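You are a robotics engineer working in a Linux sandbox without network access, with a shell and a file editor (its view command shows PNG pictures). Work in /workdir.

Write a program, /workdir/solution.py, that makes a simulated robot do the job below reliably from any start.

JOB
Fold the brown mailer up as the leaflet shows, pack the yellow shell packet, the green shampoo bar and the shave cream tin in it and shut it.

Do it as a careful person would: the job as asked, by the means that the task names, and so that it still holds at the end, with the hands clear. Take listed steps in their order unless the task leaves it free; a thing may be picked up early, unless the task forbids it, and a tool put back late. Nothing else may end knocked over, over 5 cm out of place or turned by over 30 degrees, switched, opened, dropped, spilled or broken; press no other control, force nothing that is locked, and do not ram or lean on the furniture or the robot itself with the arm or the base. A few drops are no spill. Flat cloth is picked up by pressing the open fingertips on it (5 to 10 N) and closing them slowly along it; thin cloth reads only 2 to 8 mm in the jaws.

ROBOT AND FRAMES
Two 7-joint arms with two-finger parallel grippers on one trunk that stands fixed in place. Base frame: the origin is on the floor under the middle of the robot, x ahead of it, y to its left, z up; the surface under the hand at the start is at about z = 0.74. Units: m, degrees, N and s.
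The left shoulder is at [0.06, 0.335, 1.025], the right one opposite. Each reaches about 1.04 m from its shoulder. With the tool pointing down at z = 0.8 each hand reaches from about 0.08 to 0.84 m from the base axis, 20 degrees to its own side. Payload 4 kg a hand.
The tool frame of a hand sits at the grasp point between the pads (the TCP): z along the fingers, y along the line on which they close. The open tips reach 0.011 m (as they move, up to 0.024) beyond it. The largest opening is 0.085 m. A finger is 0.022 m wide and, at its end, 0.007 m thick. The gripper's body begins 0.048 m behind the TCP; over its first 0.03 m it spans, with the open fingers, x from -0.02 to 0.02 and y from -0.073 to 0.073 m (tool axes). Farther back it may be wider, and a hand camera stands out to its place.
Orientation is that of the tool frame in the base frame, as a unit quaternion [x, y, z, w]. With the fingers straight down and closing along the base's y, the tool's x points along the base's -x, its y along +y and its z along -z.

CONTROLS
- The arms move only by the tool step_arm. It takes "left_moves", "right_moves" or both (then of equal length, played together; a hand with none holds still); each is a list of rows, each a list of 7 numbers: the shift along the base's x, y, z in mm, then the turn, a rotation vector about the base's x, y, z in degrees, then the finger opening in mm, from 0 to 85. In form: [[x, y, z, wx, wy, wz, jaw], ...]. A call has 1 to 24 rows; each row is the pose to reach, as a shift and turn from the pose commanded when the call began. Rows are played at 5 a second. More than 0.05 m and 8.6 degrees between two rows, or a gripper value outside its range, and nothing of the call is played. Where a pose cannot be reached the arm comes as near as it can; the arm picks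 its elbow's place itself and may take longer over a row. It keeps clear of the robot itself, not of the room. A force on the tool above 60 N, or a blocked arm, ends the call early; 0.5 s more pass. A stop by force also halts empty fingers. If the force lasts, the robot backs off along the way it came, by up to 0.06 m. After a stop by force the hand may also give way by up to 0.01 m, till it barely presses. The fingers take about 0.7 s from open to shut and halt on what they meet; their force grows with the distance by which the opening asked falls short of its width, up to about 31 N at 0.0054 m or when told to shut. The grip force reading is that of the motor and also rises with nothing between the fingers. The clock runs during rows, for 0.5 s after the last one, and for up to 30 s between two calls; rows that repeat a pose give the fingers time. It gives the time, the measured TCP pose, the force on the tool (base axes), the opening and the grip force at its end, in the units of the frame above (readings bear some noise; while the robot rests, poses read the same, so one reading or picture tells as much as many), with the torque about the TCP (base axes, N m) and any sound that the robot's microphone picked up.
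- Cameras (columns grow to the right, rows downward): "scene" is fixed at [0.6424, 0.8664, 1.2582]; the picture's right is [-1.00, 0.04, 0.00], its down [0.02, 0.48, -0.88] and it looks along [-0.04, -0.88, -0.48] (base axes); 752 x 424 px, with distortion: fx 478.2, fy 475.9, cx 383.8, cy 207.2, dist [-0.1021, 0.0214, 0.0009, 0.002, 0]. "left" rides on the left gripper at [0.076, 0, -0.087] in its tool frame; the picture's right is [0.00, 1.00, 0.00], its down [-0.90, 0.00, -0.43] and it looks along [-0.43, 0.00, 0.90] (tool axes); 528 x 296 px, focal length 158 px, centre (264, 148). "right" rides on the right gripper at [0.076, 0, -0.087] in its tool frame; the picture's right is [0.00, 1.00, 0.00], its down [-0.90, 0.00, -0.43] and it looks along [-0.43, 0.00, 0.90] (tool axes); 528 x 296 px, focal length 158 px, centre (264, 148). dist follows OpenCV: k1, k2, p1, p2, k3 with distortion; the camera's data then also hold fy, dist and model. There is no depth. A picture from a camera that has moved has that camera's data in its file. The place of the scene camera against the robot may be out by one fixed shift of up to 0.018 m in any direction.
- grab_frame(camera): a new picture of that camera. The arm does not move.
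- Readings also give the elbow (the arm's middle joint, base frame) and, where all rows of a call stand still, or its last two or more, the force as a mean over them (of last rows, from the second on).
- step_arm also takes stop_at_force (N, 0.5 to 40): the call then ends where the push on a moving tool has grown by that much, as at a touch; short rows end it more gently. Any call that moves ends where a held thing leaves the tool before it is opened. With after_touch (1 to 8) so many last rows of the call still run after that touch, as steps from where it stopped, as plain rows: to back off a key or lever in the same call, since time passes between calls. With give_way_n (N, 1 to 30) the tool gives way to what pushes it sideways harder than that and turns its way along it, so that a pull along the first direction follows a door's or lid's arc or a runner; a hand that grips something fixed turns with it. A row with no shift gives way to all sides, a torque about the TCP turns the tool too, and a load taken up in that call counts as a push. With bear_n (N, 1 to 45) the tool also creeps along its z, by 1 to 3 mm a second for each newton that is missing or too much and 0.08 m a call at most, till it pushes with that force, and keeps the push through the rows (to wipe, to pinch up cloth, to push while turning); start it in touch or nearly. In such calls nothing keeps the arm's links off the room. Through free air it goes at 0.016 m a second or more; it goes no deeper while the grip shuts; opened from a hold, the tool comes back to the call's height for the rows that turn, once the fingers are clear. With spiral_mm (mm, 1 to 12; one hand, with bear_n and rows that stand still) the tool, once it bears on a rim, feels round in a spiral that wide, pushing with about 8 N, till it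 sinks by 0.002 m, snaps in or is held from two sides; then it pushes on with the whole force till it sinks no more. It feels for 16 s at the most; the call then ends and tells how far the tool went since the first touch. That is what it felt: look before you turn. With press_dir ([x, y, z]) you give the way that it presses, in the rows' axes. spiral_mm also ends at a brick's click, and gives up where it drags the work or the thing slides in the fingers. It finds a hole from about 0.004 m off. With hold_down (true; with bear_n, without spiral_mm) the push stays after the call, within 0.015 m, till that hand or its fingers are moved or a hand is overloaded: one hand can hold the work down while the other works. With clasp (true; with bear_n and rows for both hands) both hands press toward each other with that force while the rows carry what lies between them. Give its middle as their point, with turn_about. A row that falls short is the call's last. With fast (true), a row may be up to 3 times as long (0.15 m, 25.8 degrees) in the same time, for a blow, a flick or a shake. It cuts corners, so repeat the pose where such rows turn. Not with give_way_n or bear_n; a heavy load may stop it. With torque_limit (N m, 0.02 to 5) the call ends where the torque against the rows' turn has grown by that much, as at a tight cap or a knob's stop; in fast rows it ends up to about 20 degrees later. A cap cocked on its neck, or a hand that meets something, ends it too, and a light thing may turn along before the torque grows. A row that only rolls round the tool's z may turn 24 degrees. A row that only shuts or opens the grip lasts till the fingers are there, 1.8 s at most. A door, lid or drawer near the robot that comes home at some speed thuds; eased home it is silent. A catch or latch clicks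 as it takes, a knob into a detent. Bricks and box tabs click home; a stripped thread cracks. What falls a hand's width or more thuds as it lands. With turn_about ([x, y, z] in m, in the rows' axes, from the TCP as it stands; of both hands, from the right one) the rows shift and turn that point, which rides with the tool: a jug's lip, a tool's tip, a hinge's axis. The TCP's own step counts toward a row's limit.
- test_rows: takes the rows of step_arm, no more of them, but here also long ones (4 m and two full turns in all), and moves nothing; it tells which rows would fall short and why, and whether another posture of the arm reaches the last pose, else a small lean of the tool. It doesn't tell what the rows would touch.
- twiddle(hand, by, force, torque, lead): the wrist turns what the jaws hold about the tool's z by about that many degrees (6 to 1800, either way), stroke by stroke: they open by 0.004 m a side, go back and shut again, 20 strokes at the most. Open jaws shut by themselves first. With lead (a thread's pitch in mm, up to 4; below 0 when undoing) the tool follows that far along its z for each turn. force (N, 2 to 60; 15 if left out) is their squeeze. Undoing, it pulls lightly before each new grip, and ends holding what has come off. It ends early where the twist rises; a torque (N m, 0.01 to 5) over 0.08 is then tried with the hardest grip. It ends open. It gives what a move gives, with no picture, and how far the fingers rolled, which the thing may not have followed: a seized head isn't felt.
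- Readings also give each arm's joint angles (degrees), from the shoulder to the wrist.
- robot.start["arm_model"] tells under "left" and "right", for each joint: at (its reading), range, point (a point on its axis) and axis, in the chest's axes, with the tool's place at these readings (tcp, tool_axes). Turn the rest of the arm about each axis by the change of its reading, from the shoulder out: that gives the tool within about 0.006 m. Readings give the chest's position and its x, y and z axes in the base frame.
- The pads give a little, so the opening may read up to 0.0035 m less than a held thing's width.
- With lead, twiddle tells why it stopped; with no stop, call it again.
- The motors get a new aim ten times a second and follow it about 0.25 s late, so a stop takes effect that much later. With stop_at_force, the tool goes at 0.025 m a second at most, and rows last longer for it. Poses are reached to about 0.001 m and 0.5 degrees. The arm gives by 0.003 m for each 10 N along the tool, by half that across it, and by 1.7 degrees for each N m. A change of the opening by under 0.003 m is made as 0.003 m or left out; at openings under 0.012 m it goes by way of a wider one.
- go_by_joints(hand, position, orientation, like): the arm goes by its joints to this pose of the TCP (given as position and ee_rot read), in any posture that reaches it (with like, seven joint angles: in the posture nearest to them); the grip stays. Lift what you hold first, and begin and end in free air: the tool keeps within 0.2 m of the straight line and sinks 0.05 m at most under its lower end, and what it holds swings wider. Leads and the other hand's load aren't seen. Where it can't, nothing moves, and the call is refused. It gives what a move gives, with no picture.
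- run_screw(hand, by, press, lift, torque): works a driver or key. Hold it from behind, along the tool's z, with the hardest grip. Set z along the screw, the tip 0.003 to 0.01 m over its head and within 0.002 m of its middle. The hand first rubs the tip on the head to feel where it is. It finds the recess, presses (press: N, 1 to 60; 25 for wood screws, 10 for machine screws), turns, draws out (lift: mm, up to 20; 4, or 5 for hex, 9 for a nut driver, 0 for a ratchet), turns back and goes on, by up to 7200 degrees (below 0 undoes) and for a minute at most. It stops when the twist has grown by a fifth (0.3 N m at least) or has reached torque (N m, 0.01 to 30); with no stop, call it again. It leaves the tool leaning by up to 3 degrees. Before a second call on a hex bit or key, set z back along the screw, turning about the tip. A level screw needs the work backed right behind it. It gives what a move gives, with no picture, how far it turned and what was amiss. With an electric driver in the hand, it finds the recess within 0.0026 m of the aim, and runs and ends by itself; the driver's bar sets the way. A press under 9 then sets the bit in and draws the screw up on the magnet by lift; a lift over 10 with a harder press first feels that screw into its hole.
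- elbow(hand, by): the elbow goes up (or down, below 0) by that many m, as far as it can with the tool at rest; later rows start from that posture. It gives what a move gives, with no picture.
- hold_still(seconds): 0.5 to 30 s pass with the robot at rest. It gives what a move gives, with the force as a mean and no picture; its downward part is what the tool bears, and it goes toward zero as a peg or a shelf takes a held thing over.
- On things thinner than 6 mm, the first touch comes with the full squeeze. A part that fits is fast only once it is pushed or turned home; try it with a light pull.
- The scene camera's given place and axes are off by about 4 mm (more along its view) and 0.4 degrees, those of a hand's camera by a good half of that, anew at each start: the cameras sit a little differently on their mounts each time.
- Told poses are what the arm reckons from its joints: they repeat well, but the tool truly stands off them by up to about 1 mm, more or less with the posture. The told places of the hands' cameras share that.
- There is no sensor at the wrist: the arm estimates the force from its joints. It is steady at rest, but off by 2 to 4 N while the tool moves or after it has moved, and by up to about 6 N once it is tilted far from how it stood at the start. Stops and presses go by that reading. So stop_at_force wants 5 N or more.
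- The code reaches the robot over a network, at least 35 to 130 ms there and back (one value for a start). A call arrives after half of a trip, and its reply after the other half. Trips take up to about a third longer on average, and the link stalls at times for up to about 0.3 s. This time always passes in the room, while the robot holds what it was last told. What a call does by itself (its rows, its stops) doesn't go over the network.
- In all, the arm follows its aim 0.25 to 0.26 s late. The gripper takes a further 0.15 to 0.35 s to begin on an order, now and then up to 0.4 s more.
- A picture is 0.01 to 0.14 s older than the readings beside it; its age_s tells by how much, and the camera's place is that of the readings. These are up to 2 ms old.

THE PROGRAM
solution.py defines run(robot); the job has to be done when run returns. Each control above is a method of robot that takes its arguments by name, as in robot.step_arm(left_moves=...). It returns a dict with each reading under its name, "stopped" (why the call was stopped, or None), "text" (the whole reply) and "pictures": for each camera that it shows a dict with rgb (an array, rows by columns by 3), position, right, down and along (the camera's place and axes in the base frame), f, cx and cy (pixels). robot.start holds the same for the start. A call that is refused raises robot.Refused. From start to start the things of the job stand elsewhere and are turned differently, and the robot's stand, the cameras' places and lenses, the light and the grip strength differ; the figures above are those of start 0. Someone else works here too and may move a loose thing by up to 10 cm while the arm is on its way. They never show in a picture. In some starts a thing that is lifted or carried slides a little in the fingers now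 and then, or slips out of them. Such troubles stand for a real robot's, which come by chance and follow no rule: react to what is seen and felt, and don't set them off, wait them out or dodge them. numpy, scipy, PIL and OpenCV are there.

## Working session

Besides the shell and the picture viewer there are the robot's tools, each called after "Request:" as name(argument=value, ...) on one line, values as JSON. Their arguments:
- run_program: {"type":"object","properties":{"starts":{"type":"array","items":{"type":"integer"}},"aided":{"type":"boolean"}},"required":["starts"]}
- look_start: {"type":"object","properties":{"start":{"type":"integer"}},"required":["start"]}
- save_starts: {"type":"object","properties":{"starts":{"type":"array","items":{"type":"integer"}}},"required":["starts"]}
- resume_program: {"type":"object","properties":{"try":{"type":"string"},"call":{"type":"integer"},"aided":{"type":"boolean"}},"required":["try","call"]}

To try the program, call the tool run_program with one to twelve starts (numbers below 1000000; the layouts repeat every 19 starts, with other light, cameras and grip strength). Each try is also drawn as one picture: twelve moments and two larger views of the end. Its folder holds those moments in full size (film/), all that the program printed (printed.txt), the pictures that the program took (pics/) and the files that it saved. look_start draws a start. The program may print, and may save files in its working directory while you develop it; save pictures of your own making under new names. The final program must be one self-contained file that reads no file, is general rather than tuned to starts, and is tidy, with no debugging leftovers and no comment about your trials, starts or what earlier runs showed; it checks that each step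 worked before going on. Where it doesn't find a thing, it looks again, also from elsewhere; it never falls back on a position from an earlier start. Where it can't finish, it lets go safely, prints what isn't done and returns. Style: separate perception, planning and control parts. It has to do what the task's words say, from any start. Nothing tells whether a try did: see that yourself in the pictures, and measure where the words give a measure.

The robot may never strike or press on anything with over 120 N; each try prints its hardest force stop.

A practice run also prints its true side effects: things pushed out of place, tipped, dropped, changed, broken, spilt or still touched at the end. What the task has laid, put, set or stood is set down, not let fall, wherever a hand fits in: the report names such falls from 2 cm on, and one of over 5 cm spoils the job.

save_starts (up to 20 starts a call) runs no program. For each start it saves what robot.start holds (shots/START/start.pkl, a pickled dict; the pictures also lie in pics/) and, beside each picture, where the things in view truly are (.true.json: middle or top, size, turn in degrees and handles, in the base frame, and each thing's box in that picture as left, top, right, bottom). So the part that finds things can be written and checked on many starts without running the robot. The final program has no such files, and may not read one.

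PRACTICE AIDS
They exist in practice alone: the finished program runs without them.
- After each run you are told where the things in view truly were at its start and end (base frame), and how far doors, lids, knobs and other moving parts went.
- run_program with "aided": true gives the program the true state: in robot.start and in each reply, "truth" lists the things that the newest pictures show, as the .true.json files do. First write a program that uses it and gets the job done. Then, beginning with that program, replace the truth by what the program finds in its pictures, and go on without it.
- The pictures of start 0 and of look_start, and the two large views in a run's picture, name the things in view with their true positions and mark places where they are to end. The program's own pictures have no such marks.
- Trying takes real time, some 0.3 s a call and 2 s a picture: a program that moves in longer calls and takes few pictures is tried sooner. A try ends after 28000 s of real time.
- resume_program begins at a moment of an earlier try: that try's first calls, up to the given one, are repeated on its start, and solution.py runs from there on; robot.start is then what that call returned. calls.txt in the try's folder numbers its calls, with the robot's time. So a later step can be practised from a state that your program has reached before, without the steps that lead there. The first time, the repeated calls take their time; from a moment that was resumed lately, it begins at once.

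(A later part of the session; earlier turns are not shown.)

```bash
cd /workdir; cat src/20_perception.py | head -c 29000
```

```text
# ======================================================================================
# Perception
# ======================================================================================

BALL = np.array([rot(Z, turn) @ rot(Y, tilt) @ X for turn in range(0, 360, 30) for tilt in range(-75, 90, 30)])
MOUNT = tuple(f'mount {axis}' for axis in ('x', 'y', 'z', 'rx', 'ry', 'rz'))


def ramp(value, low, high):
    return np.clip((value - low) / (high - low), 0, 1)


class Camera:
    """What is learnt about one camera: its colour cast and how far it sits off its told place."""

    def __init__(self, picture):
        rgb = picture['rgb'].reshape(-1, 3).astype(float)
        rgb = rgb[(rgb.min(1) > 90) & (rgb.max(1) < 245)]
        chroma = np.log(rgb[:, :2] / rgb[:, 1:])
        grey = np.median(chroma[np.abs(chroma).sum(1) < 0.3], axis=0)
        for radius in (0.08, 0.05, 0.03):
            grey = np.median(chroma[np.linalg.norm(chroma - grey, axis=1) < radius], axis=0)
        self.gain = np.exp([-grey[0], 0, grey[1]]).astype(np.float32)
        self.state = dict.fromkeys(MOUNT, 0.0)


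class View:
    """One picture: its projection, and maps of how far each pixel has each colour of interest."""

    NEAR = 15.0

    def __init__(self, picture, camera, blockers=()):
        self.camera = camera
        self.position = 1000 * np.asarray(picture['position'])
        self.told_axes = np.column_stack([picture[k] for k in ('right', 'down', 'along')])
        self.focal = picture['f']
        self.centre = vec(picture['cx'], picture['cy']) - 0.5
        self.height, self.width = picture['rgb'].shape[:2]
        self.remount()
        rgb = cv2.GaussianBlur(picture['rgb'].astype(np.float32), (0, 0), 0.6) * camera.gain + 6
        red, green, blue = rgb.transpose(2, 0, 1)
        warm, yellow = np.log(red / green), np.log(green / blue)
        tan = yellow + 0.5 * warm
        plain = (np.abs(warm) < 0.07) & (np.abs(yellow) < 0.1)
        grey = np.percentile(green[plain], 75) if plain.any() else 160.0
        dark = (green < 0.47 * max(grey, 140)) & (cv2.blur(tan, (3, 3)) < 0.13)
        self.known = ~self.robot_mask(dark, blockers)
        self.light = green / grey
        self.shade = {
            'card': np.minimum(tan, 0.45) / 0.3 * ramp(warm, 0.0, 0.05),
            'yellow': ramp(yellow - warm, 0.08, 0.5) * ramp(warm, -0.06, 0.0),
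            'green': ramp(-warm, 0.0, 0.2) * ramp(yellow, 0.04, 0.14),
            'white': cv2.morphologyEx(ramp(self.light, 0.7, 1.5) * ramp(np.hypot(warm, yellow), 0.2, 0.1),
                                      cv2.MORPH_CLOSE, np.ones((5, 5), np.uint8)),
            'board': ramp(self.light, 0.85, 0.6) * ramp(warm, 0.03, 0.1)}
        self._votes = {}

    def robot_mask(self, dark, blockers):
        """Where the robot hides the scene: the balls given, and what is dark and joins them or the gripper."""
        blocked = np.zeros(dark.shape, np.uint8)
        for centre, radius in blockers:
            ball = self.to_camera(centre) + radius * BALL
            pixels = self.to_pixels(ball[ball[:, 2] > self.NEAR])
            if len(pixels) > 2:
                cv2.fillConvexPoly(blocked, cv2.convexHull(np.round(pixels).astype(np.int32)), 1)
        labels = cv2.connectedComponents(blocked | dark)[1]
        robot = np.isin(labels, np.union1d(labels[-1], labels[blocked > 0])) & (labels > 0)
        return cv2.dilate(robot.astype(np.uint8), np.ones((3, 3), np.uint8)) > 0

    def remount(self):
        mount = vec(*self.camera.state.values())
        self.origin = self.position + self.told_axes @ mount[:3]
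        self.axes = self.told_axes @ turned(mount[3:])

    def to_camera(self, points):
        return (np.asarray(points, float) - self.origin) @ self.axes

    def to_pixels(self, points):
        return points[..., :2] / np.maximum(points[..., 2:], 1.0) * self.focal + self.centre

    def project(self, points):
        return self.to_pixels(self.to_camera(points))

    def read(self, image, pixels):
        """Values of an image at pixels (rows of points), 0 outside it."""
        return cv2.remap(image.astype(np.float32), pixels.astype(np.float32), None, cv2.INTER_LINEAR)

    def in_front(self, polygon):
        """The part of a polygon in camera coordinates that lies before the lens."""
        kept = []
        for a, b in zip(polygon, np.roll(polygon, -1, 0)):
            if a[2] >= self.NEAR:
                kept.append(a)
            if (a[2] >= self.NEAR) != (b[2] >= self.NEAR):
                kept.append(a + (b - a) * (self.NEAR - a[2]) / (b[2] - a[2]))
        return np.array(kept).reshape(-1, 3)

    def silhouette(self, body, scale):
        """The body's mask in this picture, enlarged by scale."""
        mask = np.zeros((int(self.height * scale), int(self.width * scale)), np.uint8)
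        for corners in body.corners():
            points = self.to_camera(corners)
            count = len(points) // 2
            faces = [points[:count], points[count:]]
            if scale > 1 or len(body.slabs) == 1:
                faces += [points[[i, (i + 1) % count, count + (i + 1) % count, count + i]] for i in range(count)]
            for face in faces:
                if face[:, 2].min() < self.NEAR:
                    face = self.in_front(face)
                if len(face):
                    pixels = (self.to_pixels(face) + 0.5) * scale - 0.5
                    cv2.fillPoly(mask, [np.round(pixels * 8).astype(np.int32)], 1, shift=3)
        return mask

    def votes(self, colour, scale):
        """Per pixel: 1 for that colour, -1 for any other, 0 where the robot hides the scene."""
        if (colour, scale) not in self._votes:
            votes = (2 * ramp(self.shade[colour], 0.45, 0.75) - 1) * self.known
            size = (int(self.width * scale), int(self.height * scale))
            self._votes[colour, scale] = cv2.resize(votes.astype(np.float32), size, interpolation=cv2.INTER_AREA)
        return self._votes[colour, scale]


def coverage(body, views, scale=0.5):
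    """Pixels of the body's colour inside its silhouettes, less those of other colours."""
    return sum(float(view.votes(body.colour, scale)[view.silhouette(body, scale) > 0].sum())
               for view in views) / scale ** 2


def climb(body, views, steps, rounds=4, scale=0.25):
    """Pattern search for the best coverage over the named parts of the state."""
    best = coverage(body, views, scale)
    for level in range(rounds):
        improved = True
        while improved:
            improved = False
            for name, step in steps.items():
                for sign in (1, -1):
                    trial = body.copy({name: body.state[name] + sign * step / 2 ** level})
                    score = coverage(trial, views, scale)
                    if score > best + 1:
                        body, best, improved = trial, score, True
    return best, body


def scan(body, views, name, angles, expected):
    """The angle of one hinge that explains the pictures best; the expected one where they do not tell."""
    return max([expected, *angles], key=lambda angle: coverage(body.copy({name: angle}), views)
               - 4 * min(abs(angle - expected), 30))


class Outline:
    """Points of a body that lie on its silhouette in one view, matched to the picture's edges."""

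    def __init__(self, body, view, search):
        self.view = view
        slabs = body.slabs.values()
        self.slab = np.concatenate([[i] * len(slab.samples) for i, slab in enumerate(slabs)])
        self.local = np.vstack([slab.samples for slab in slabs])
        along, outward = (np.vstack([getattr(slab, k) for slab in slabs]) for k in ('along', 'outward'))
        points = self.placed(body)
        pixels = view.project(points)
        tangent = view.project(self.placed(body, along)) - pixels
        length = np.linalg.norm(tangent, axis=1, keepdims=True)
        normal = tangent[:, ::-1] * (1, -1) / np.maximum(length, 1e-6)
        normal *= np.sign(((view.project(self.placed(body, outward)) - pixels) * normal).sum(1, keepdims=True))
        keep = (view.to_camera(points)[:, 2] > 2 * view.NEAR) & (length[:, 0] > 0.15)

        def across(offsets):
            return pixels[:, None] + normal[:, None] * np.asarray(offsets, float)[:, None]
        filled = view.read(view.silhouette(body, 3), (across([-3, -1.5, 0.6, 2, 4]) + 0.5) * 3 - 0.5)
        keep &= (filled[:, :2].min(1) > 0.9) & (filled[:, 2:].max(1) < 0.3)
        keep &= view.read(view.known, across([-3, -1, 1, 3])).min(1) > 0.99

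        offsets = np.arange(-search - 2, search + 2.25, 0.5)
        profile = view.read(view.shade[body.colour], across(offsets)) / body.state['level']
        profile[view.read(view.known, across(offsets)) < 0.99] = np.nan
        windows = np.lib.stride_tricks.sliding_window_view(profile, 9, axis=1)
        inside, outside = windows[..., :4].mean(2), windows[..., 5:].mean(2)
        drop = np.nan_to_num((inside - outside) * (inside > 0.55))
        best = np.clip((drop * (1 - 0.3 * np.abs(offsets[4:-4]) / search)).argmax(1), 1, drop.shape[1] - 2)
        before, peak, after = (drop[np.arange(len(best)), best + i] for i in (-1, 0, 1))
        shift = np.clip(0.5 * (before - after) / np.minimum(before - 2 * peak + after, -1e-6), -1, 1)
        self.slab, self.local, self.normal = self.slab[keep], self.local[keep], normal[keep]
        self.found = (peak > 0.22)[keep]
        self.target = (pixels + normal * (offsets[best + 4] + 0.5 * shift)[:, None])[keep]

    def placed(self, body, shift=0.0):
        frames = list(body.frames().values())[1:]
        axes, origins = (np.array([frame[i] for frame in frames])[self.slab] for i in (0, 1))
        return np.einsum('nij,nj->ni', axes, self.local + shift) + origins

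    def misfit(self, body):
        self.view.remount()
        return ((self.view.project(self.placed(body)) - self.target) * self.normal).sum(1)


Fit = namedtuple('Fit', 'body agreement count spread')


def refine(body, views, spreads, cameras=(), searches=(7, 5, 3, 2)):
    """Fits the named parts of the body's state, and the cameras' mounts, to the silhouette edges.

    spreads says how far each part may be off. The result tells what share of the expected edge
    points the pictures confirm, how many these are and how well each part is determined.
    """
    body = body.copy()
    free = [(body.state, name, spread, body.state[name]) for name, spread in spreads.items()]
    for camera in cameras:
        free += [(camera.state, name, spread, 0.0) for name, spread in zip(MOUNT, (2.5, 2.5, 3, 0.3, 0.3, 0.3))]
    stiffness = np.diag([entry[2] ** -2.0 for entry in free])
    for search in searches:
        outlines = [Outline(body, view, search) for view in views]
        found = np.concatenate([outline.found for outline in outlines])

        def misfit():
            return np.concatenate([outline.misfit(body) for outline in outlines])
        error, slopes = misfit(), []
        for state, name, _, _ in free:
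            state[name] += 0.05
            slopes.append((misfit() - error) / 0.05)
            state[name] -= 0.05
        slopes = np.array(slopes).T
        drift = vec(*(state[name] - prior for state, name, _, prior in free))
        step = np.zeros(len(free))
        for width in search * vec(1, 0.6, 0.4, 0.3, 0.25):
            weight = found / (1 + ((error + slopes @ step) / width) ** 2) ** 2 / 1.5
            information = slopes.T @ (slopes * weight[:, None]) + stiffness
            step = -np.linalg.solve(information, slopes.T @ (weight * error) + stiffness @ drift)
        for (state, name, _, _), change in zip(free, step):
            state[name] += change
        error = misfit()
    confirmed = int((found & (np.abs(error) < 1.3)).sum())
    spread = dict(zip(spreads, np.sqrt(np.diag(np.linalg.inv(information)))))
    return Fit(body, confirmed / max(len(found), 1), confirmed, spread)


class Plan:
    """The pictures laid out on a level plane, as seen from above."""

    CELL = 3.0
    LOW, HIGH = vec(100, -650), vec(950, 700)

    def __init__(self, views, height):
        xs, ys = (np.arange(low, high, self.CELL) for low, high in zip(self.LOW, self.HIGH))
        self.points = np.stack([*np.meshgrid(xs, ys, indexing='ij'), np.full((len(xs), len(ys)), height)], -1)
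        self.seen = []
        for view in views:
            local = view.to_camera(self.points)
            pixels = view.to_pixels(local)
            weight = view.read(view.known, pixels) * (local[..., 2] > view.NEAR)
            self.seen.append((view, pixels, weight * (300 / np.linalg.norm(local, axis=-1)) ** 4))

    def mean(self, image_of):
        """The mean of a map over the views that show each cell, the nearest counting most."""
        total = sum(weight for _, _, weight in self.seen)
        return sum(weight * view.read(image_of(view), pixels)
                   for view, pixels, weight in self.seen) / np.maximum(total, 1e-6)

    def place(self, index):
        return self.LOW + self.CELL * np.asarray(index, float)

    def distance(self, point):
        return np.linalg.norm(self.points[..., :2] - point[:2], axis=-1)

    def match(self, image, body, yaws, allowed=True):
        """The flat body where the image is brightest in it and darkest around it, and that contrast."""
        outlines = [slab.outline for slab in body.slabs.values()]
        half = int(np.linalg.norm(np.vstack(outlines), axis=1).max() / self.CELL) + 6
        padded = np.pad(image.astype(np.float32), half)
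        best = (-np.inf,)
        for yaw in yaws:
            stamp = np.zeros((2 * half + 1,) * 2, np.float32)
            for outline in outlines:
                cells = (outline @ rot(Z, yaw)[:2, :2].T / self.CELL + half)[:, ::-1]
                cv2.fillPoly(stamp, [np.round(cells).astype(np.int32)], 1.0)
            ring = cv2.dilate(stamp, np.ones((9, 9), np.uint8)) - cv2.dilate(stamp, np.ones((3, 3), np.uint8))
            score = cv2.matchTemplate(padded, stamp / stamp.sum() - ring / ring.sum(), cv2.TM_CCORR) * allowed
            index = np.unravel_index(score.argmax(), score.shape)
            best = max(best, (float(score[index]), *self.place(index), yaw))
        return best[0], body.copy(zip(PLACE, best[1:]))


PLACE = {'x': 15, 'y': 15, 'yaw': 8}


def find_blank(views):
    plan = Plan(views, TABLE + CARD)
    card = plan.mean(lambda view: view.votes('card', 1)) / 2
    contrast, blank = plan.match(card, Body(mailer_panels(), 'card'), range(-180, 180, 4))
    fit = refine(blank, views, PLACE)
    return fit.body if contrast > 0.35 and fit.agreement > 0.4 else None


def hinge_range(name):
    low, high = (-60, 110) if 'ear' in name else (-20, 100) if name == 'lid' else (0, 125)
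    return np.arange(low, high + 1, 6.0)


def search_mailer(mailer, views):
    """The mailer, in its known shape, where it covers the most card within a hand's length."""
    offsets = np.arange(-120, 121, 30)
    moved = [mailer.copy({'x': mailer.state['x'] + x, 'y': mailer.state['y'] + y}) for x in offsets for y in offsets]
    moved.sort(key=lambda body: -coverage(body, views, 0.25))
    return max((climb(body, views, {'x': 16, 'y': 16, 'yaw': 12}) for body in moved[:3]), key=lambda best: best[0])[1]


def track_mailer(mailer, views, doubtful):
    """Fits the mailer anew. The doubtful hinges may stand far from where they are believed to."""
    def fitted(body):
        for name in doubtful:
            body = body.copy({name: scan(body, views, name, hinge_range(name), body.state[name])})
        free = {name: 5 for name in body.slabs if body.state[name] or name in doubtful}
        return refine(body, views, {**PLACE, **free})
    fit = fitted(mailer)
    if fit.agreement < 0.6:
        elsewhere = fitted(search_mailer(mailer, views))
        if elsewhere.agreement > fit.agreement + 0.1 and elsewhere.count > fit.count:
            return elsewhere
    return fit


def find_table_edge(views):
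    """The x at which the dark floor gives way to the table top."""
    plan = Plan(views, TABLE)
    light = plan.mean(lambda view: np.minimum(view.light, 1.0))
    card = plan.mean(lambda view: view.votes('card', 1)) > 0
    step = (light[4:] - light[:-4]) * (light[:-4] > 0.05) * ~card[4:]
    ahead = plan.points[2:-2, 0, 0]
    return ahead[np.argmax(np.clip(step, 0, 0.3)[:, np.abs(plan.points[0, :, 1]) < 400].sum(1) * (ahead < 480))]


def good_body(good, floor, **state):
    """What shows of a good in its own colour: all of it, or only the label on a tin's lid."""
    shown = 0.5 if good.round else good.height
    return Body({'good': Slab(good.outline, shown)}, good.colour, z=floor + good.height - shown, **state)


def fit_good(good, body, views, rise=0.01, searches=(5, 3, 2)):
    """Fits a good's place, and its height within rise, to its edges; None if the pictures do not bear it out."""
    fit = refine(body, views, {'x': 10, 'y': 10, 'z': rise, 'yaw': 0.01 if good.round else 10}, searches=searches)
    return fit.body if fit.agreement > 0.5 and fit.count >= 10 else None


def find_good(good, views, floor, near=None, radius=0.0):
    """A good that lies flat at the height floor, and within radius of near if that is given."""
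    plan = Plan(views, floor + good.height)
    image = plan.mean(lambda view: view.shade[good.colour])
    yaws = [0] if good.round else range(-90, 90, 6)
    contrast, body = plan.match(image, good_body(good, floor), yaws, near is None or plan.distance(near) < radius)
    body.state['level'] = min(1.2 * image[plan.distance(body.origin) < 18].mean(), 1.0)
    return fit_good(good, body, views) if contrast > 0.22 else None


def find_board(views):
    """The dark board under the coloured goods, which count as part of it."""
    floor = TABLE + BOARD.thickness
    lying = [body for body in (find_good(good, views, floor) for good in GOODS[:2]) if body]
    if not lying:
        return None
    plan = Plan(views, floor)
    image = plan.mean(lambda view: np.max([view.shade[colour] for colour in ('board', 'yellow', 'green')], 0))
    contrast, board = plan.match(image, Body({'board': BOARD}, 'board'), range(-90, 90, 3),
                                 plan.distance(lying[-1].origin) < 120)
    return board if contrast > 0.3 else None
```

```bash
cd /workdir; cat src/30_planning.py
```

```text
# ======================================================================================
# Planning: fingertip paths in the mailer's frame. sx is -1 for its left side and 1 for its
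# right, sy is -1 for its front and 1 for its back.
# ======================================================================================

# point is the place of the middle between the fingertips, shifted by offset along the tool's axes.
Pose = namedtuple('Pose', 'point axes jaw offset', defaults=(vec(0, 0, 0),))
# Poses that are passed in one go, with so many mm and degrees to a row.
Stroke = namedtuple('Stroke', 'poses speed turn', defaults=(40, 8))

HALF = CARD / 2
RIM = 74.0
ABOVE_RIM = 105.0
SHOULDER = vec(60, 335)
ARM_POSTURE = [0, 30, -30, 85, 20, 70, -30]


def at(x, y, z, axes, jaw=0):
    return Pose(vec(x, y, z), axes, jaw)


def shifted(pose, x, y, z):
    return pose._replace(point=pose.point + vec(x, y, z))


def outward(sx):
    return 90 - 90 * sx


def tool_axes(fingers, camera):
    return np.column_stack([camera, np.cross(fingers, camera), fingers])


def down(camera, lean=0, toward=0):
    """Fingers down with the camera at one azimuth, the wrist then leaned toward another."""
    return rot(heading(toward + 90), lean) @ tool_axes(-Z, heading(camera))


def slanted(camera, *wrist):
    """As down, with the wrist in a given direction from the fingertips."""
    return down(camera, np.degrees(np.arccos(unit(wrist)[2])), azimuth_of(wrist))


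def standoff(axes, normal, fingers=(-1, 1)):
    """How far the ends of the shut fingers stand out from their middle against a face's normal."""
    corners = [(x, finger * y, z) for x in (-PAD_HALF, PAD_HALF) for finger in fingers
               for y, z in ((0, 0), (PAD, 0), (FINGER, -6.5))]
    return (-(corners @ axes.T) @ normal).max()


def against(point, normal, axes, gap=0.0):
    """Shut fingers on the face of a panel whose middle plane passes the point."""
    return Pose(point + normal * (HALF + gap + standoff(axes, normal)), axes, 0)


def finger_against(point, normal, axes, finger, jaw, gap=0.0):
    """One finger of an open hand on the face of a panel; finger is its sign along the tool's y."""
    tip = point + normal * (HALF + gap + standoff(axes, normal, [finger]))
    return Pose(tip, axes, jaw, Y * finger * jaw / 2)


def finger_toward(axes, direction):
    return 1 if axes[:, 1] @ direction > 0 else -1


def end_wall(sy, angle, radius, x):
    """A point of the front or back wall at a fold angle, and the normal of its outer face."""
    c, s = cos_sin(angle)
    return vec(x, sy * (FLOOR_Y + radius * c), HALF + radius * s), vec(0, sy * s, -c)


def side_wall(sx, angle, radius, y=0):
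    c, s = cos_sin(angle)
    return vec(sx * (FLOOR_X + radius * c), y, HALF + radius * s), vec(sx * s, 0, -c)


def lid_plane(angle):
    """The lid's hinge, the direction along the lid and its inner normal, at a fold angle."""
    c, s = cos_sin(angle)
    return vec(0, 60, 72.5), vec(0, -s, c), vec(0, -c, -s)


def tuck_flap(lid, tuck, radius, x):
    hinge, along, _ = lid_plane(lid)
    _, flap, inner = lid_plane(lid + tuck)
    return hinge + along * LID + flap * radius + X * x, -inner


def lookout(index):
    """Poses in the base frame from which the two cameras survey the table."""
    x, y, z, azimuth = ((500, 0, 200, 0), (600, -100, 260, 0), (450, 0, 280, 60))[index]
    return {'left': at(x, y + 250, z, down(azimuth), 85), 'right': at(x - 30, y - 170, z, down(azimuth), 85)}


def beside(sx, azimuth, jaw=14, distance=240):
    """A hand upright and clear of the mailer, on its own side."""
    return at(sx * distance, -30, 130, down(azimuth), jaw)


def floor_hold(sx):
    """The way down between the walls to the floor, with the wrist leaning away from the other arm."""
    on_floor = at(46 * sx, -4, 12, down(outward(sx), 8, outward(sx)), 14)
    return [shifted(on_floor, 100 * sx, -26, 100), shifted(on_floor, 10 * sx, -20, 85),
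            shifted(on_floor, 7 * sx, -4, 55), on_floor]


def rim_hold(sx):
    on_rim = at(102 * sx, -18, 82, down(outward(sx), 25, outward(sx)), 60)
    return [shifted(on_rim, 100 * sx, -2, 45), shifted(on_rim, 15 * sx, 0, 22), on_rim]


def clearance(mailer, board):
    """The least distance between the board and those parts of the mailer that are near the table."""
    frames = mailer.frames()
    points = np.vstack([slab.samples @ frames[name][0].T + frames[name][1] for name, slab in mailer.slabs.items()])
    beyond = np.abs(board.to_own(points[points[:, 2] < TABLE + 60])[:, :2]) - BOARD.outline.max(0)
    return (np.linalg.norm(np.maximum(beyond, 0), axis=1) + np.minimum(beyond.max(1), 0)).min()


def work_place(mailer, board, table_edge):
    """Square to the robot, where both hands reach the flaps still to be folded and have room beside the board.

    While the lid lies flat, the blank stays near the table's edge, clear of what stands behind it.
    """
    ys = np.arange(160, 400, 5)
    xs, room, yaw, shape = np.interp(ys, (160, 230, 300), (500, 474, 445)), 40, mailer.state['yaw'], mailer
    if mailer.state['back'] < 70:
        xs = np.minimum(xs - 12, max(table_edge + 240, 444))
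        room, yaw, shape = 16, -90, mailer.copy(dict.fromkeys(mailer.slabs, 0.0))
    elif min(mailer.state['left wall'], mailer.state['right wall']) > 70:
        xs = np.full(len(ys), 450)
    places = [vec(max(x, table_edge + 100), y, yaw) for x, y in zip(xs, ys)]
    return next((place for place in places if clearance(shape.copy(zip(PLACE, place)), board) > room), places[-1])


def slide_grips(places, table_edge):
    """A spot for each hand on flat panels, far apart, on the table and within reach at all places."""
    spots = [(133, 0), (205, 0), (120, 95), (50, 95)]
    if places[0].state['front'] < 10:
        spots += [(120, -92), (50, -95)]
    spots = [vec(sx * x, y, 0) for sx in SIDE for x, y in spots] + [vec(x, 190, 0) for x in (-50, 50)]

    def usable(sx):
        tracks = [np.array([place.to_base(spot) for place in places]) for spot in spots]
        reaches = [np.linalg.norm(track[:, :2] - SHOULDER * (1, -sx), axis=1) for track in tracks]
        return [(spot, track) for spot, track, reach in zip(spots, tracks, reaches)
                if track[:, 0].min() > table_edge + 50 and 290 < reach.min() and reach.max() < 700]

    def worth(left, right, gap):
        return min(np.linalg.norm(left - right), 260) + 0.3 * min(gap, 260) - 0.3 * np.linalg.norm(left + right)
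    pairs = [(left, right, (left_track - right_track)[:, 1].min())
             for left, left_track in usable(-1) for right, right_track in usable(1)]
    pairs = [pair for pair in pairs if pair[2] > 160]
    return dict(zip(SIDE.values(), max(pairs, key=lambda pair: worth(*pair)))) if pairs else None


def slide_route(mailer, goal, board):
    """Places (x, y, yaw) through which the mailer slides to the goal without sweeping the board."""
    start = vec(*(mailer.state[name] for name in PLACE))
    change = vec(*(goal - start)[:2], wrap(goal[2] - start[2]))

    def route(bulge):
        return [start + change * t + Y * bulge * np.sin(np.pi * t) ** 0.5 for t in np.linspace(0, 1, 9)[1:-1]]

    def room(bulge):
        return min(clearance(mailer.copy(zip(PLACE, place)), board) for place in route(bulge))
    bulge = next((bulge for bulge in range(0, 100, 10) if room(bulge) > 18), 100)
    return [mailer.copy(zip(PLACE, place)) for place in route(bulge) + [start + change]]


def slide_stretch(mailer, goal, board, table_edge):
    """The longest first part of the way to the goal that one pair of grips can do, and these grips."""
    places = slide_route(mailer, goal, board)
    for count in range(len(places), 0, -1):
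        grips = slide_grips([mailer] + places[:count], table_edge)
        if grips:
            return places[:count], grips
    return None, None


def pry(edge, azimuth, side, radius, jaw, overlap, roll, advance=0, last_roll=0):
    """Gets a fingertip under the edge of a flap that lies flat on the table.

    One fingertip is pressed against the edge and lifts it by friction as the hand rolls over the
    other, which lies toward side. A small turn puts that other one into the gap, and the hand
    leans back over it. Returns the pose over the edge and the strokes from there.
    """
    normal, edge, span = heading(azimuth), vec(*edge, 0), jaw + PAD
    upright, swing = down(azimuth + 180), np.degrees(2.6 / span)
    lifter = vec(PAD_HALF, -finger_toward(upright, side) * span / 2, 0)
    wedge = vec(PAD_HALF, -lifter[1], -span * np.tan(np.radians(roll)))
    corners = np.array([(x, y, 0) for x in (-PAD_HALF, PAD_HALF) for y in (-jaw / 2 - PAD, jaw / 2 + PAD)])

    def axes(yaw, rolled, lean):
        return (rot(np.cross(Z, normal), lean) @ rot(np.cross(Z, side), rolled)
                @ rot(np.cross(side, normal), yaw) @ upright)

    def skimming(tool, offset):
        return -((corners - offset) @ tool.T)[:, 2].min()

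    def lifted(depth, z):
        return edge - normal * (depth + radius - np.sqrt(radius ** 2 - z ** 2)) + Z * z
    level = axes(swing, 0, 0)
    push = [Pose(edge + normal * gap, level, jaw, lifter) for gap in (4, -overlap)]
    lift = []
    for t in np.linspace(0, 1, 7):
        tool = axes(swing, roll * t, 5 * t * t)
        lift.append(Pose(lifted(overlap + advance * t, skimming(tool, lifter)), tool, jaw, lifter))
    tool = axes(0, roll, 5)
    gap = lift[-1].point + tool @ (wedge - lifter)
    swap = [lift[-1]._replace(axes=tool), Pose(gap - normal * advance / 4, axes(-swing, roll, 7), jaw, wedge)]
    lean = []
    for t in np.linspace(0, 1, 7)[1:]:
        tool = axes(-1.5 * swing, roll + (last_roll - roll) * t, 7 + 28 * t)
        z = max(gap[2], 0.5 + skimming(tool, wedge))
        lean.append(Pose(lifted(overlap * (1 - t / 2) + 1.25 * advance, z) + side * span, tool, jaw, wedge))
    ready = Pose(edge + normal * 6 + Z * 5, level, jaw, lifter)
    return ready, [Stroke(push, 4), Stroke(lift, 3, 1.5), Stroke(swap, 40, 2), Stroke(lean, 40, 4)]


def before_front(lean):
    """The right hand leaning toward the robot, and aside to keep its wrist off the left shoulder."""
    return rot(X, lean) @ down(90, 14, 0)


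def raise_front(overlap):
    """From flat to 60 degrees."""
    ready, strokes = pry((22, -FLOOR_Y - WALL), 270, X, WALL, 30, overlap, 12, last_roll=12)
    under, axes = strokes[-1].poses[-1], before_front(38)
    poses = [Pose(under.point + vec(0, 3, 6), axes, 0, vec(PAD_HALF, 0, under.offset[2] - 3))]
    for angle in (30, 40, 52):
        point, normal = end_wall(-1, angle, WALL, 50)
        poses.append(Pose(point + normal * HALF, axes, 0, vec(PAD_HALF, 0, -13)))
    return ready, strokes + [Stroke(poses + [push_front(60)])]


def push_front(angle):
    return against(*end_wall(-1, angle, 60, 35), before_front(max(30, 44 - angle / 10)))


def carry_back(angle, lean=70):
    """The back wall and lid at an angle, with the tuck flap's left edge lying on the fingers."""
    point, normal = end_wall(1, angle, 207, -TUCK_X)
    c, s = cos_sin(angle)
    thickness = FINGER * s + PAD_HALF * abs(c) / cos_sin(lean)[1]
    return Pose(point + normal * (HALF + thickness), down(0, lean, 180), 0, -22 * Z)


def raise_back(overlap):
    """From flat to 50 degrees."""
    ready, strokes = pry((-TUCK_X, 283), 180, -Y, 1e4, 20, overlap, 13, advance=4)
    return ready, strokes + [Stroke([carry_back(12, 50), carry_back(22, 60), carry_back(35, 68), carry_back(50)], 40, 5)]


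def push_end(sy, angle, x=None, radius=60):
    """The left hand on the outside of the front or back wall."""
    if sy > 0:
        axes, middle = slanted(0, -0.35, 0.42, 0.84), 0
    else:
        axes, middle = slanted(0, -0.5, np.interp(angle, (90, 140), (0.05, -0.2)), 0.84), -20
    return against(*end_wall(sy, angle, radius, middle if x is None else x), axes)


def from_side(sx, lean, back=0, twist=0):
    """The wrist leaning out to one side and by some degrees back, the camera on top but twisted toward the lid."""
    return down(outward(-sx) + sx * (back - twist), lean, outward(sx) + sx * back)


def ear_lookout(sx):
    """The way to a low view of the ears. The wrist leans away from the robot first, so that it stays bent."""
    return [at(225 * sx, -15, 100, slanted(90 + 50 * sx, 0.3 * sx, 0.3, 0.9)),
            at(200 * sx, 0, 70, slanted(90 + 70 * sx, 0.6 * sx, 0.25, 0.75)),
            at(190 * sx, 0, 45, from_side(sx, 45, 0, 15))]


def push_ear(sx, sy, angle, gap=0):
    """A hand that reaches in low from the side, on the outer face of an ear."""
    c, s = cos_sin(angle)
    back = sy * np.interp(angle, (0, 130, 160), (12, 0, -6))
    axes = from_side(sx, 60, back) if sy > 0 else from_side(sx, np.interp(angle, (-40, 90), (46, 55)), back, 42)
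    return against(vec(sx * (EAR_X + 29 * c), sy * (60 - 29 * s), 16), vec(sx * s, sy * c, 0), axes, gap)


def fold_ear(sx, sy, angle):
    """The way round or over an ear that stands at an angle, the stroke that folds it and the way out."""
    start = int(np.clip(angle + 9, -40, 60))
    ready, clear = push_ear(sx, sy, start, 22 if sy > 0 else 32), push_ear(sx, sy, 80, 6)
    if sy > 0:
        way_in = [at(185 * sx, 90, 38, from_side(sx, 55, 4, 10)),
                  shifted(ready, 56 * sx, 20, 15)._replace(axes=from_side(sx, 58, 6)), shifted(ready, 20 * sx, 14, 4)]
    else:
        way_in = [at(170 * sx, -40, 85, from_side(sx, 45, 5, 35)),
                  shifted(ready, 14 * sx, 0, 70)._replace(axes=from_side(sx, 45, -3, 42)), shifted(ready, 4 * sx, 0, 25)]
    stroke = [push_ear(sx, sy, step) for step in (*range(start, 130, 20), 135, 150, 160)]
    away = shifted(clear, 65 * sx, 0, 15)._replace(axes=from_side(sx, 55, 4 * sy, 25))
    return way_in + [ready], stroke, [push_ear(sx, sy, step) for step in (140, 120, 100)] + [clear, away]


def nudge_end(sy):
    """The left hand reaches round the end of the front or back wall and nudges it upright."""
    axes = from_side(-1, 60, 14) if sy > 0 else from_side(-1, 46, -6, 42)
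    ready, upright = (against(*end_wall(sy, angle, 36, -78), axes) for angle in (68, 97))
    way = [shifted(ready, -85, -10 * sy, 12)._replace(axes=from_side(-1, 50, 4 * sy, 25)), shifted(ready, -40, 0, 5)]
    return way + [ready] + [upright] * 4 + [ready] + way[::-1]


def push_side(sx, angle, radius):
    return against(*side_wall(sx, angle, radius), from_side(sx, 45))


def raise_side(sx, overlap):
    """From flat to 55 degrees."""
    length = CHAIN_END - FLOOR_X
    ready, strokes = pry((sx * CHAIN_END, -11), outward(sx), Y, length, 15, overlap, 17, advance=2)
    poses = []
    for angle, depth in ((12, 12), (20, 16), (32, 18), (45, 20)):
        point, normal = side_wall(sx, angle, length)
        poses.append(Pose(point + normal * HALF, from_side(sx, 45), 0, vec(PAD_HALF, 0, -depth)))
    return ready, strokes + [Stroke(poses + [push_side(sx, 55, 120)], 40, 5)]


ROLL_Y = -8
WALL_FACE = FLOOR_X + 2.5


def astride(sx, lean=0):
    """Jaws across a side wall, with the camera tipped away from the lid."""
    return rot(X, 18) @ down(90, lean, outward(sx))


def rolling(sx, angle, radius, lean, jaw=None):
    """One finger on the inner wall as it is rolled over by an angle, the other outside the upright side wall."""
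    (c, s), (strip_c, strip_s) = cos_sin(angle), cos_sin(min(angle, 90))
    point = vec(sx * (FLOOR_X - STRIP * strip_s - radius * s), ROLL_Y, HALF + WALL + STRIP * strip_c + radius * c)
    axes, normal = astride(sx, lean), vec(sx * c, 0, s)
    finger = finger_toward(axes, -sx * X)
    if jaw is None:
        jaw = (WALL_FACE - sx * finger_against(point, normal, axes, finger, 0).point[0]) / cos_sin(lean)[0]
    return finger_against(point, normal, axes, finger, jaw)


def roll_over(sx):
    """From the hand behind the upright side wall to the inner wall just past level."""
    climb_up = [against(*side_wall(sx, 90, 90, ROLL_Y), from_side(sx, 40)),
                against(*side_wall(sx, 90, 95, ROLL_Y), astride(sx, 35))]
    over = ((0, 16, 35, 15), (25, 16, 35, 22), (50, 15, 30, 29), (75, 15, 25, 31), (95, 15, 20), (110, 16, 15))
    return [Stroke(climb_up), Stroke([rolling(sx, *step) for step in over], 6)]


def retake_roll(sx, wall):
    """The way onto a rolled side wall that has sprung out to an angle, and the stroke that rights it."""
    def behind(angle):
        axes = astride(sx, np.interp(angle, (60, 90), (28, 20)))
        return finger_against(*side_wall(sx, angle, 60, ROLL_Y), axes, finger_toward(axes, sx * X), 54)
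    ready = shifted(behind(wall), 12 * sx, 0, 0)
    return ([shifted(ready, 20 * sx, 0, 85), shifted(ready, 6 * sx, 0, 45)],
            Stroke([ready] + [behind(angle) for angle in np.linspace(wall, 90, 5)], 8))


def roll_down(sx):
    return Stroke([rolling(sx, *step) for step in ((122, 22, 10), (132, 32, 5), (142, 45, 0), (152, 54, 0))], 6)


def pinch_wall(sx, z, jaw, span=None):
    """Jaws on both faces of a side wall, placed as if the outer one touched at the opening span."""
    return at(sx * (WALL_FACE - (span or jaw) / 2), ROLL_Y, z, astride(sx), jaw)


def lock_tabs(sx):
    """Pinches the double wall low down, so that the tabs slide along the floor, and draws them into their slots."""
    return [Stroke([pinch_wall(sx, 14, 36), pinch_wall(sx, 10, 30)], 4),
            Stroke([pinch_wall(sx, 10, 24)] + [pinch_wall(sx, 11, 20)] * 2, 4),
            Stroke([pinch_wall(sx, 11, 14, 16)] * 3, 4),
            Stroke([pinch_wall(sx, 12, 0, 12)] * 5, 4),
            Stroke([pinch_wall(sx, 5, 0, 11)] * 3, 2),
            Stroke([pinch_wall(sx, 10, 24, 10)] * 4, 4)]


def over_strip(sx):
    """The way up out of the pinch, to shut fingers just over the top of the side wall."""
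    ready = at(93 * sx, -3, 86, astride(sx))
    return [at(95 * sx, -12, 88, astride(sx), 24)] + [shifted(ready, 0, -6, 4)] * 2 + [ready]


GRIP_HEIGHT = 3.0


def grasp(good, body, mailer, lift, jaw):
    """The jaws across a good's width, turned the way that is well inside the wrist's range."""
    azimuth = 180 if good.round else (body.state['yaw'] - mailer.state['yaw'] - 30) % 180 + 30
    underside = body.origin + Z * (body.slabs['good'].thickness - good.height)
    return Pose(mailer.to_own(underside) + Z * (GRIP_HEIGHT + lift), down(azimuth), jaw)


def carry_low(start):
    """From a pose over the board to beside the mailer, just above the other goods."""
    goal, azimuth = vec(200, -30, 46), (azimuth_of(start.axes[:, 0]) + 45) % 360 - 45
    return [start, Pose((start.point + goal) / 2, down((azimuth + 225) / 2), start.jaw), Pose(goal, down(225), start.jaw)]


def over_box(jaw):
    """From beside the mailer to above its middle, the jaws along its length and the camera away from the lid."""
    return [at(195, -30, 110, down(225), jaw), at(80, -20, 110, down(270), jaw), at(0, -8, 110, down(270), jaw)]


def lower_in(pile, slide, jaw):
    """Down onto a pile, with a good that has slid toward the camera by so much."""
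    return [at(0, y + slide, z, down(270), jaw) for y, z in ((0, 88), (0, 70), (4, pile + 12), (4, 0))]


def grip_tuck(lid, angle, reach, jaw):
    """The left hand level beside the lid, its jaws across the tuck flap."""
    return Pose(tuck_flap(lid, angle, 35, -reach)[0], rot(X, lid + angle) @ tool_axes(X, -Z), jaw)


def fold_wing(sx, lid):
    """The front finger swings the wing round, then both pinch it against the lid.

    Returns the pose to start from, the strokes up to the pinch and the way out.
    """
    axes, jaw = down(outward(sx), 65, outward(sx)), 46
    hinge, along, inner = lid_plane(lid)
    root, front = hinge + along * 48 + X * sx * LID_X, finger_toward(axes, -Y)

    def swung(angle, gap=0):
        c, s = cos_sin(angle)
        return finger_against(root + 38 * (X * sx * c + inner * s), X * sx * s - inner * c, axes, front, jaw, gap)

    def pinched(depth, opening, slack=0):
        return Pose(root - X * sx * depth - inner * (HALF + slack), axes, opening, -Y * front * opening / 2)
    strokes = [Stroke([swung(angle) for angle in range(0, 91, 15)], 8),
               Stroke([pinched(15, jaw, 7), pinched(30, jaw - 4, 3)], 8),
               Stroke([pinched(32, opening) for opening in (32, 22, 16, 12, 12)])]
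    way_out = [pinched(32, 20), pinched(30, 40, 3)] + [pinched(depth, jaw, 7) for depth in (30, 10, -15, -80)]
    return swung(0, 15), strokes, Stroke(way_out, 15)


def shut_lid(lid, tuck):
    """One fingertip on the lid and one on the tuck flap steer the flap in behind the front wall.

    Returns the pose to start from and the strokes from there.
    """
    x, axes = 10, down(0, 12, 0)

    def on_tuck(lid_angle, tuck_angle, radius, gap=0, jaw=62):
        point, normal = tuck_flap(lid_angle, tuck_angle, radius, x)
        return Pose(point + normal * (HALF + gap) + Y * jaw / 2, axes, jaw, X * PAD_HALF)

    def on_both(lid_angle, tuck_angle, setback, radius, gap=0):
        hinge, along, inner = lid_plane(lid_angle)
        rear = hinge + along * (LID - setback) - inner * HALF + X * x
        point, normal = tuck_flap(lid_angle, tuck_angle, radius, x)
        front = point + normal * (HALF + gap)
        span = rear - front
        return Pose((rear + front) / 2, rot(X, azimuth_of(span[1:])) @ axes, np.linalg.norm(span), X * PAD_HALF)
    return on_tuck(lid, tuck, 33, 15), [
        Stroke([on_tuck(lid, tuck, 33), on_tuck(0, 85, 35), on_tuck(6, 102, 36)], 8),
        Stroke([on_both(12, 102, 14, 36), on_both(22, 104, 20, 37)], 8),
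        Stroke([on_both(35, 108, 26, 38), on_both(48, 113, 30, 38)], 8),
        Stroke([on_both(56, 113, 30, 38), on_both(64, 112, 30, 36)], 5),
        Stroke([on_both(70, 107, 30, 32), on_both(74, 100, 28, 28, 8)], 5),
        Stroke([on_both(82, 95, 25, 18, 20), on_both(88, 90, 22, 8, 30)], 5)]
```

```bash
cd /workdir; cat src/40_control.py
```

```text
# ======================================================================================
# Control
# ======================================================================================

class Failure(Exception):
    """A step did not work."""


class OutOfReach(Failure):
    """An arm has fallen well short of a pose."""


Tool = namedtuple('Tool', 'position axes jaw')
MAST = vec(-30, 0)


def between(start, end, speed, turn):
    """How many rows lie between two tool poses."""
    length = max(np.linalg.norm(end.position - start.position) / speed,
                 np.linalg.norm(turn_between(start.axes, end.axes)) / turn)
    return max(1, int(np.ceil(length - 1e-6)))


def blend(start, end, count):
    rotation = turn_between(start.axes, end.axes)
    return [Tool(start.position + t * (end.position - start.position), turned(t * rotation) @ start.axes,
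                 start.jaw + t * (end.jaw - start.jaw)) for t in np.arange(1, count + 1) / count]


class Arm:
    """One arm's kinematics, to foresee where its elbow goes and to know what it hides."""

    def __init__(self, model, chest, side):
        self.side = side
        self.zero, self.range = np.array(model['at']), np.array(model['range'])
        self.points, self.tcp = (1000 * (np.array(model[key]) + chest) for key in ('point', 'tcp'))
        self.joint_axes = np.array([unit(axis) for axis in model['axis']])
        self.tool = Rotation.from_matrix(np.array(model['tool_axes']).T).as_matrix()

    def forward(self, joints):
        """The TCP, the tool's axes, a point on each joint and the Jacobian (lengths in 0.3 m)."""
        axes, origin, points, directions = np.eye(3), np.zeros(3), [], []
        for point, axis, angle in zip(self.points, self.joint_axes, joints - self.zero):
            points.append(axes @ point + origin)
            directions.append(axes @ axis)
            step = rot(axis, angle)
            axes, origin = axes @ step, origin + axes @ (point - step @ point)
        tcp, points, directions = axes @ self.tcp + origin, np.array(points), np.array(directions)
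        return tcp, axes @ self.tool, points, np.hstack([np.cross(directions, tcp - points) / 300, directions]).T

    def follow(self, joints, position, axes):
        """The joints after the shortest way to a tool pose."""
        for _ in range(8):
            tcp, tool, _, jacobian = self.forward(joints)
            error = np.r_[np.degrees((position - tcp) / 300), turn_between(tool, axes)]
            if np.linalg.norm(error) < 0.05:
                break
            step = jacobian.T @ np.linalg.solve(jacobian @ jacobian.T + 1e-4 * np.eye(6), error)
            joints = np.clip(joints + step * min(1, 12 / np.abs(step).max()), *self.range.T)
        return joints

    def raised(self, joints):
        """The joints with the elbow at its highest and the tool where it is."""
        position, axes = self.forward(joints)[:2]
        for _ in range(40):
            _, _, points, jacobian = self.forward(joints)
            idle = np.linalg.svd(jacobian)[2][-1]
            rise = idle[:3] @ np.cross(jacobian[3:, :3].T, points[3] - points[:3])[:, 2]
            if abs(rise) < 6:
                break
            joints = self.follow(joints + idle * np.clip(rise / 10, -4, 4), position, axes)
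        return joints

    def strain(self, joints):
        """Grows as a joint nears its limit, the wrist straightens, or the elbow sinks or swings out or in."""
        shoulder, elbow, wrist = self.forward(joints)[2][[1, 3, 5]]
        out = -self.side * elbow[1] - max(abs(shoulder[1]), -self.side * wrist[1])
        inward = self.side * unit(np.cross(Z, wrist - shoulder)) @ (elbow - shoulder)
        margin = np.minimum(joints - self.range[:, 0], self.range[:, 1] - joints)
        excess = [(out - 20) / 25 if self.side > 0 else (out - 135) / 50, min(inward - 155, 215 - abs(elbow[1])) / 50,
                  (175 - np.linalg.norm(elbow[:2] - MAST)) / 50, (TABLE + 220 - elbow[2]) / 50,
                  (22 - abs(joints[5])) / 12, *(1 - margin / 15)]
        return np.maximum(excess, 0).sum()

    def trail(self, joints, tools):
        """The joints at the start and after each tool pose."""
        return list(accumulate(tools, lambda last, tool: self.follow(last, tool.position, tool.axes), initial=joints))

    def when_to_raise(self, joints, tools):
        """After how many of the tool poses raising the elbow eases the way most; after all if it gains nothing."""
        def cost(trail):
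            return sum(max(self.strain(joints) - 0.2, 0) ** 2 for joints in trail[1:])
        trail = self.trail(joints, tools)
        costs = {len(tools): 0.7 * cost(trail) - 0.1}
        if costs[len(tools)] > 0:
            for index in range(0, len(tools), 2):
                costs[index] = cost(trail[:index + 1]) + cost(self.trail(self.raised(trail[index]), tools[index:]))
                if max(map(self.strain, trail[index + 1:index + 3])) > max(self.strain(joints), 0.4):
                    break
        return min(costs, key=costs.get)


class Hands:
    """Moves the two hands along poses given in some body's frame, and keeps the last readings."""

    ROWS = 24

    def __init__(self, robot):
        self.robot, self.reading = robot, robot.start
        chest = np.array(robot.start['chest position'])
        self.arms = {hand: Arm(robot.start['arm_model'][hand], chest, sx) for sx, hand in SIDE.items()}
        self.aim = {hand: self.measured(hand, min(self.width(hand), 85)) for hand in self.arms}
        self.clicks = 0
        self.carrying = False

    def call(self, name, **arguments):
        self.reading = getattr(self.robot, name)(**arguments)
        self.clicks += sum(heard.count('click') for heard in re.findall(r'heard:.*', self.reading['text']))

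    def measured(self, hand, jaw):
        return Tool(1000 * np.array(self.reading[f'{hand}_position']),
                    Rotation.from_quat(self.reading[f'{hand}_ee_rot']).as_matrix(), jaw)

    def width(self, hand):
        return 1000 * self.reading[f'{hand}_gripper_width']

    def holds_something(self, hand):
        return self.width(hand) > self.aim[hand].jaw + 1

    def force(self, hand):
        return np.array(self.reading[f'{hand}_wrist_force'])

    def joints(self, hand):
        return np.array(self.reading[f'{hand}_joint angles'], float)

    def pose(self, frame, hand):
        """The pose last asked of a hand."""
        position, axes, jaw = self.aim[hand]
        return Pose(frame.to_own(position + axes[:, 2] * tip_beyond_tcp(jaw)), frame.axes.T @ axes, jaw)

    def tip(self, frame, hand):
        """Where the fingertips are."""
        position, axes, width = self.measured(hand, self.width(hand))
        return frame.to_own(position + axes[:, 2] * tip_beyond_tcp(width))

    def picture(self, hand):
        return self.robot.grab_frame(camera=hand)['pictures'][hand]

    def blockers(self, hand):
        """Balls (centre, radius) that cover what of the robot may show in a hand's camera."""
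        balls = []
        for name, arm in self.arms.items():
            position, axes, jaw = self.measured(name, self.width(name))
            parts = [(0, y * (jaw / 2 + 6), tip_beyond_tcp(jaw) - z, 15) for y in (-1, 1) for z in (8, 26)]
            if name != hand:
                parts += [(0, y * (jaw / 2 + 12), -45, 27) for y in (-1, 1)] + [(82, 0, -103, 28), (50, 0, -155, 55)]
                parts += [(0, 0, z, 55) for z in range(-100, -360, -50)]
                elbow, _, wrist = arm.forward(self.joints(name))[2][3:6]
                balls += [(point, 60) for point in np.linspace(elbow, wrist, 7)]
            balls += [(position + axes @ part[:3], part[3]) for part in np.array(parts)]
        return balls

    @staticmethod
    def tool(frame, pose):
        axes = frame.axes @ pose.axes
        return Tool(frame.to_base(pose.point) - axes @ (pose.offset + Z * tip_beyond_tcp(pose.jaw)), axes, pose.jaw)

    def move(self, frame, paths, speed=40, turn=8, **options):
        """Takes the hands through their lists of poses in step. Tells whether a touch ended it."""
        rows, last = {hand: [] for hand in paths}, dict(self.aim)
        for index in range(max(map(len, paths.values()))):
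            goals = {hand: self.tool(frame, poses[min(index, len(poses) - 1)]) for hand, poses in paths.items()}
            count = max(between(last[hand], goal, speed, turn) for hand, goal in goals.items())
            for hand, goal in goals.items():
                rows[hand] += blend(last[hand], goal, count)
            last = goals
        return self.play(rows, options)

    def travel(self, frame, paths, speed=40):
        """A move that ends at rest in free air, where the aim is brought in line with the readings."""
        length = max(map(len, paths.values())) + 2
        self.move(frame, {hand: poses + poses[-1:] * (length - len(poses)) for hand, poses in paths.items()}, speed)
        for hand in paths:
            self.aim[hand] = self.measured(hand, self.aim[hand].jaw)

    def play(self, rows, options):
        """Sends rows in calls of the length allowed, and goes on where a flap's slip stopped one."""
        stalls = 0
        while any(rows.values()):
            count = min(self.ROWS, *map(len, rows.values()))
            if not options:
                count = self.mind_elbows(rows, count)
            moves = {f'{hand}_moves': [self.row(hand, tool) for tool in tools[:count]] for hand, tools in rows.items()}
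            self.call('step_arm', **moves, **options)
            stop, short = self.reading['stopped'], 'out of reach' in self.reading['text']
            slipped = bool(stop) and 'left the tool' in stop
            if stop:
                row = re.search(r'row (\d+)', self.reading['text'])
                count = int(np.clip(int(row.group(1)) - 2 * slipped, 0, count)) if row else 0
            for hand, tools in rows.items():
                wanted = self.aim[hand] = tools[count - 1] if count else self.aim[hand]
                if stop or short or 'bear_n' in options:
                    position, axes, jaw = self.measured(hand, wanted.jaw)
                    give = (axes.T @ self.force(hand)) * (0.15, 0.15, 0.3) * ('bear_n' in options)
                    self.aim[hand] = Tool(position - axes @ give, axes, jaw)
                if short and not stop and between(self.aim[hand], wanted, 25, 8) > 1:
                    raise OutOfReach('a pose is out of reach')
            if self.carrying and 'right' in rows and not self.holds_something('right'):
                raise Failure('what was carried has left the fingers')
            if stop and not slipped and 'stop_at_force' in options:
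                return True
            stalls += bool(stop)
            if stop and (not slipped or stalls > 6):
                raise Failure(f'the arm was stopped ({stop})')
            rows = {hand: tools[count:] for hand, tools in rows.items()}
            if any(rows.values()):
                gap = max(between(self.aim[hand], tools[0], 45, 8.3) for hand, tools in rows.items())
                rows = {hand: blend(self.aim[hand], tools[0], gap) + tools[1:] for hand, tools in rows.items()}
        return False

    def row(self, hand, tool):
        aim = self.aim[hand]
        return np.r_[tool.position - aim.position, turn_between(aim.axes, tool.axes), np.clip(tool.jaw, 0, 85)].tolist()

    def mind_elbows(self, rows, count):
        """How many rows can be played before an elbow has to go up; one that has to now is raised."""
        for hand in rows:
            safe = self.arms[hand].when_to_raise(self.joints(hand), rows[hand][:count])
            if safe == 0:
                self.call('elbow', hand=hand, by=0.4)
                safe = self.arms[hand].when_to_raise(self.joints(hand), rows[hand][:count]) or count
            count = safe
        return count

    def wrist_flipped(self, hand):
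        return self.joints(hand)[5] < 0

    def take_posture(self, frame, hand, pose):
        tool = self.tool(frame, pose._replace(jaw=self.aim[hand].jaw))
        self.call('go_by_joints', hand=hand, position=(tool.position / 1000).tolist(),
                  orientation=Rotation.from_matrix(tool.axes).as_quat().tolist(), like=ARM_POSTURE)
        self.aim[hand] = tool

    def bear(self, frame, hand, force, rows, direction=-Z, **options):
        """Pushes with a force for so many rows."""
        self.move(frame, {hand: [self.pose(frame, hand)] * rows}, bear_n=force,
                  press_dir=(frame.axes @ unit(direction)).tolist(), **options)

    def touch_down(self, frame, hand, depth):
        return self.move(frame, {hand: [shifted(self.pose(frame, hand), 0, 0, -depth)]}, stop_at_force=6)

    def hold_down(self, frame, hand, force):
        """Presses on what lies under the fingertips and stays so, without pushing it sideways."""
        unloaded = self.force(hand)
        if not self.touch_down(frame, hand, 30):
            raise Failure('there is nothing under the fingertips')
        self.bear(frame, hand, force, 3, hold_down=True)
        ease = (frame.axes.T @ (self.force(hand) - unloaded)) * (0.6, 0.8, 0)
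        poses = [shifted(self.pose(frame, hand), *(share * ease)) for share in (0.5, 1, 1, 1)]
        self.move(frame, {hand: poses}, bear_n=force, press_dir=[0, 0, -1], hold_down=True)

    def wait(self, seconds):
        self.call('hold_still', seconds=seconds)
```

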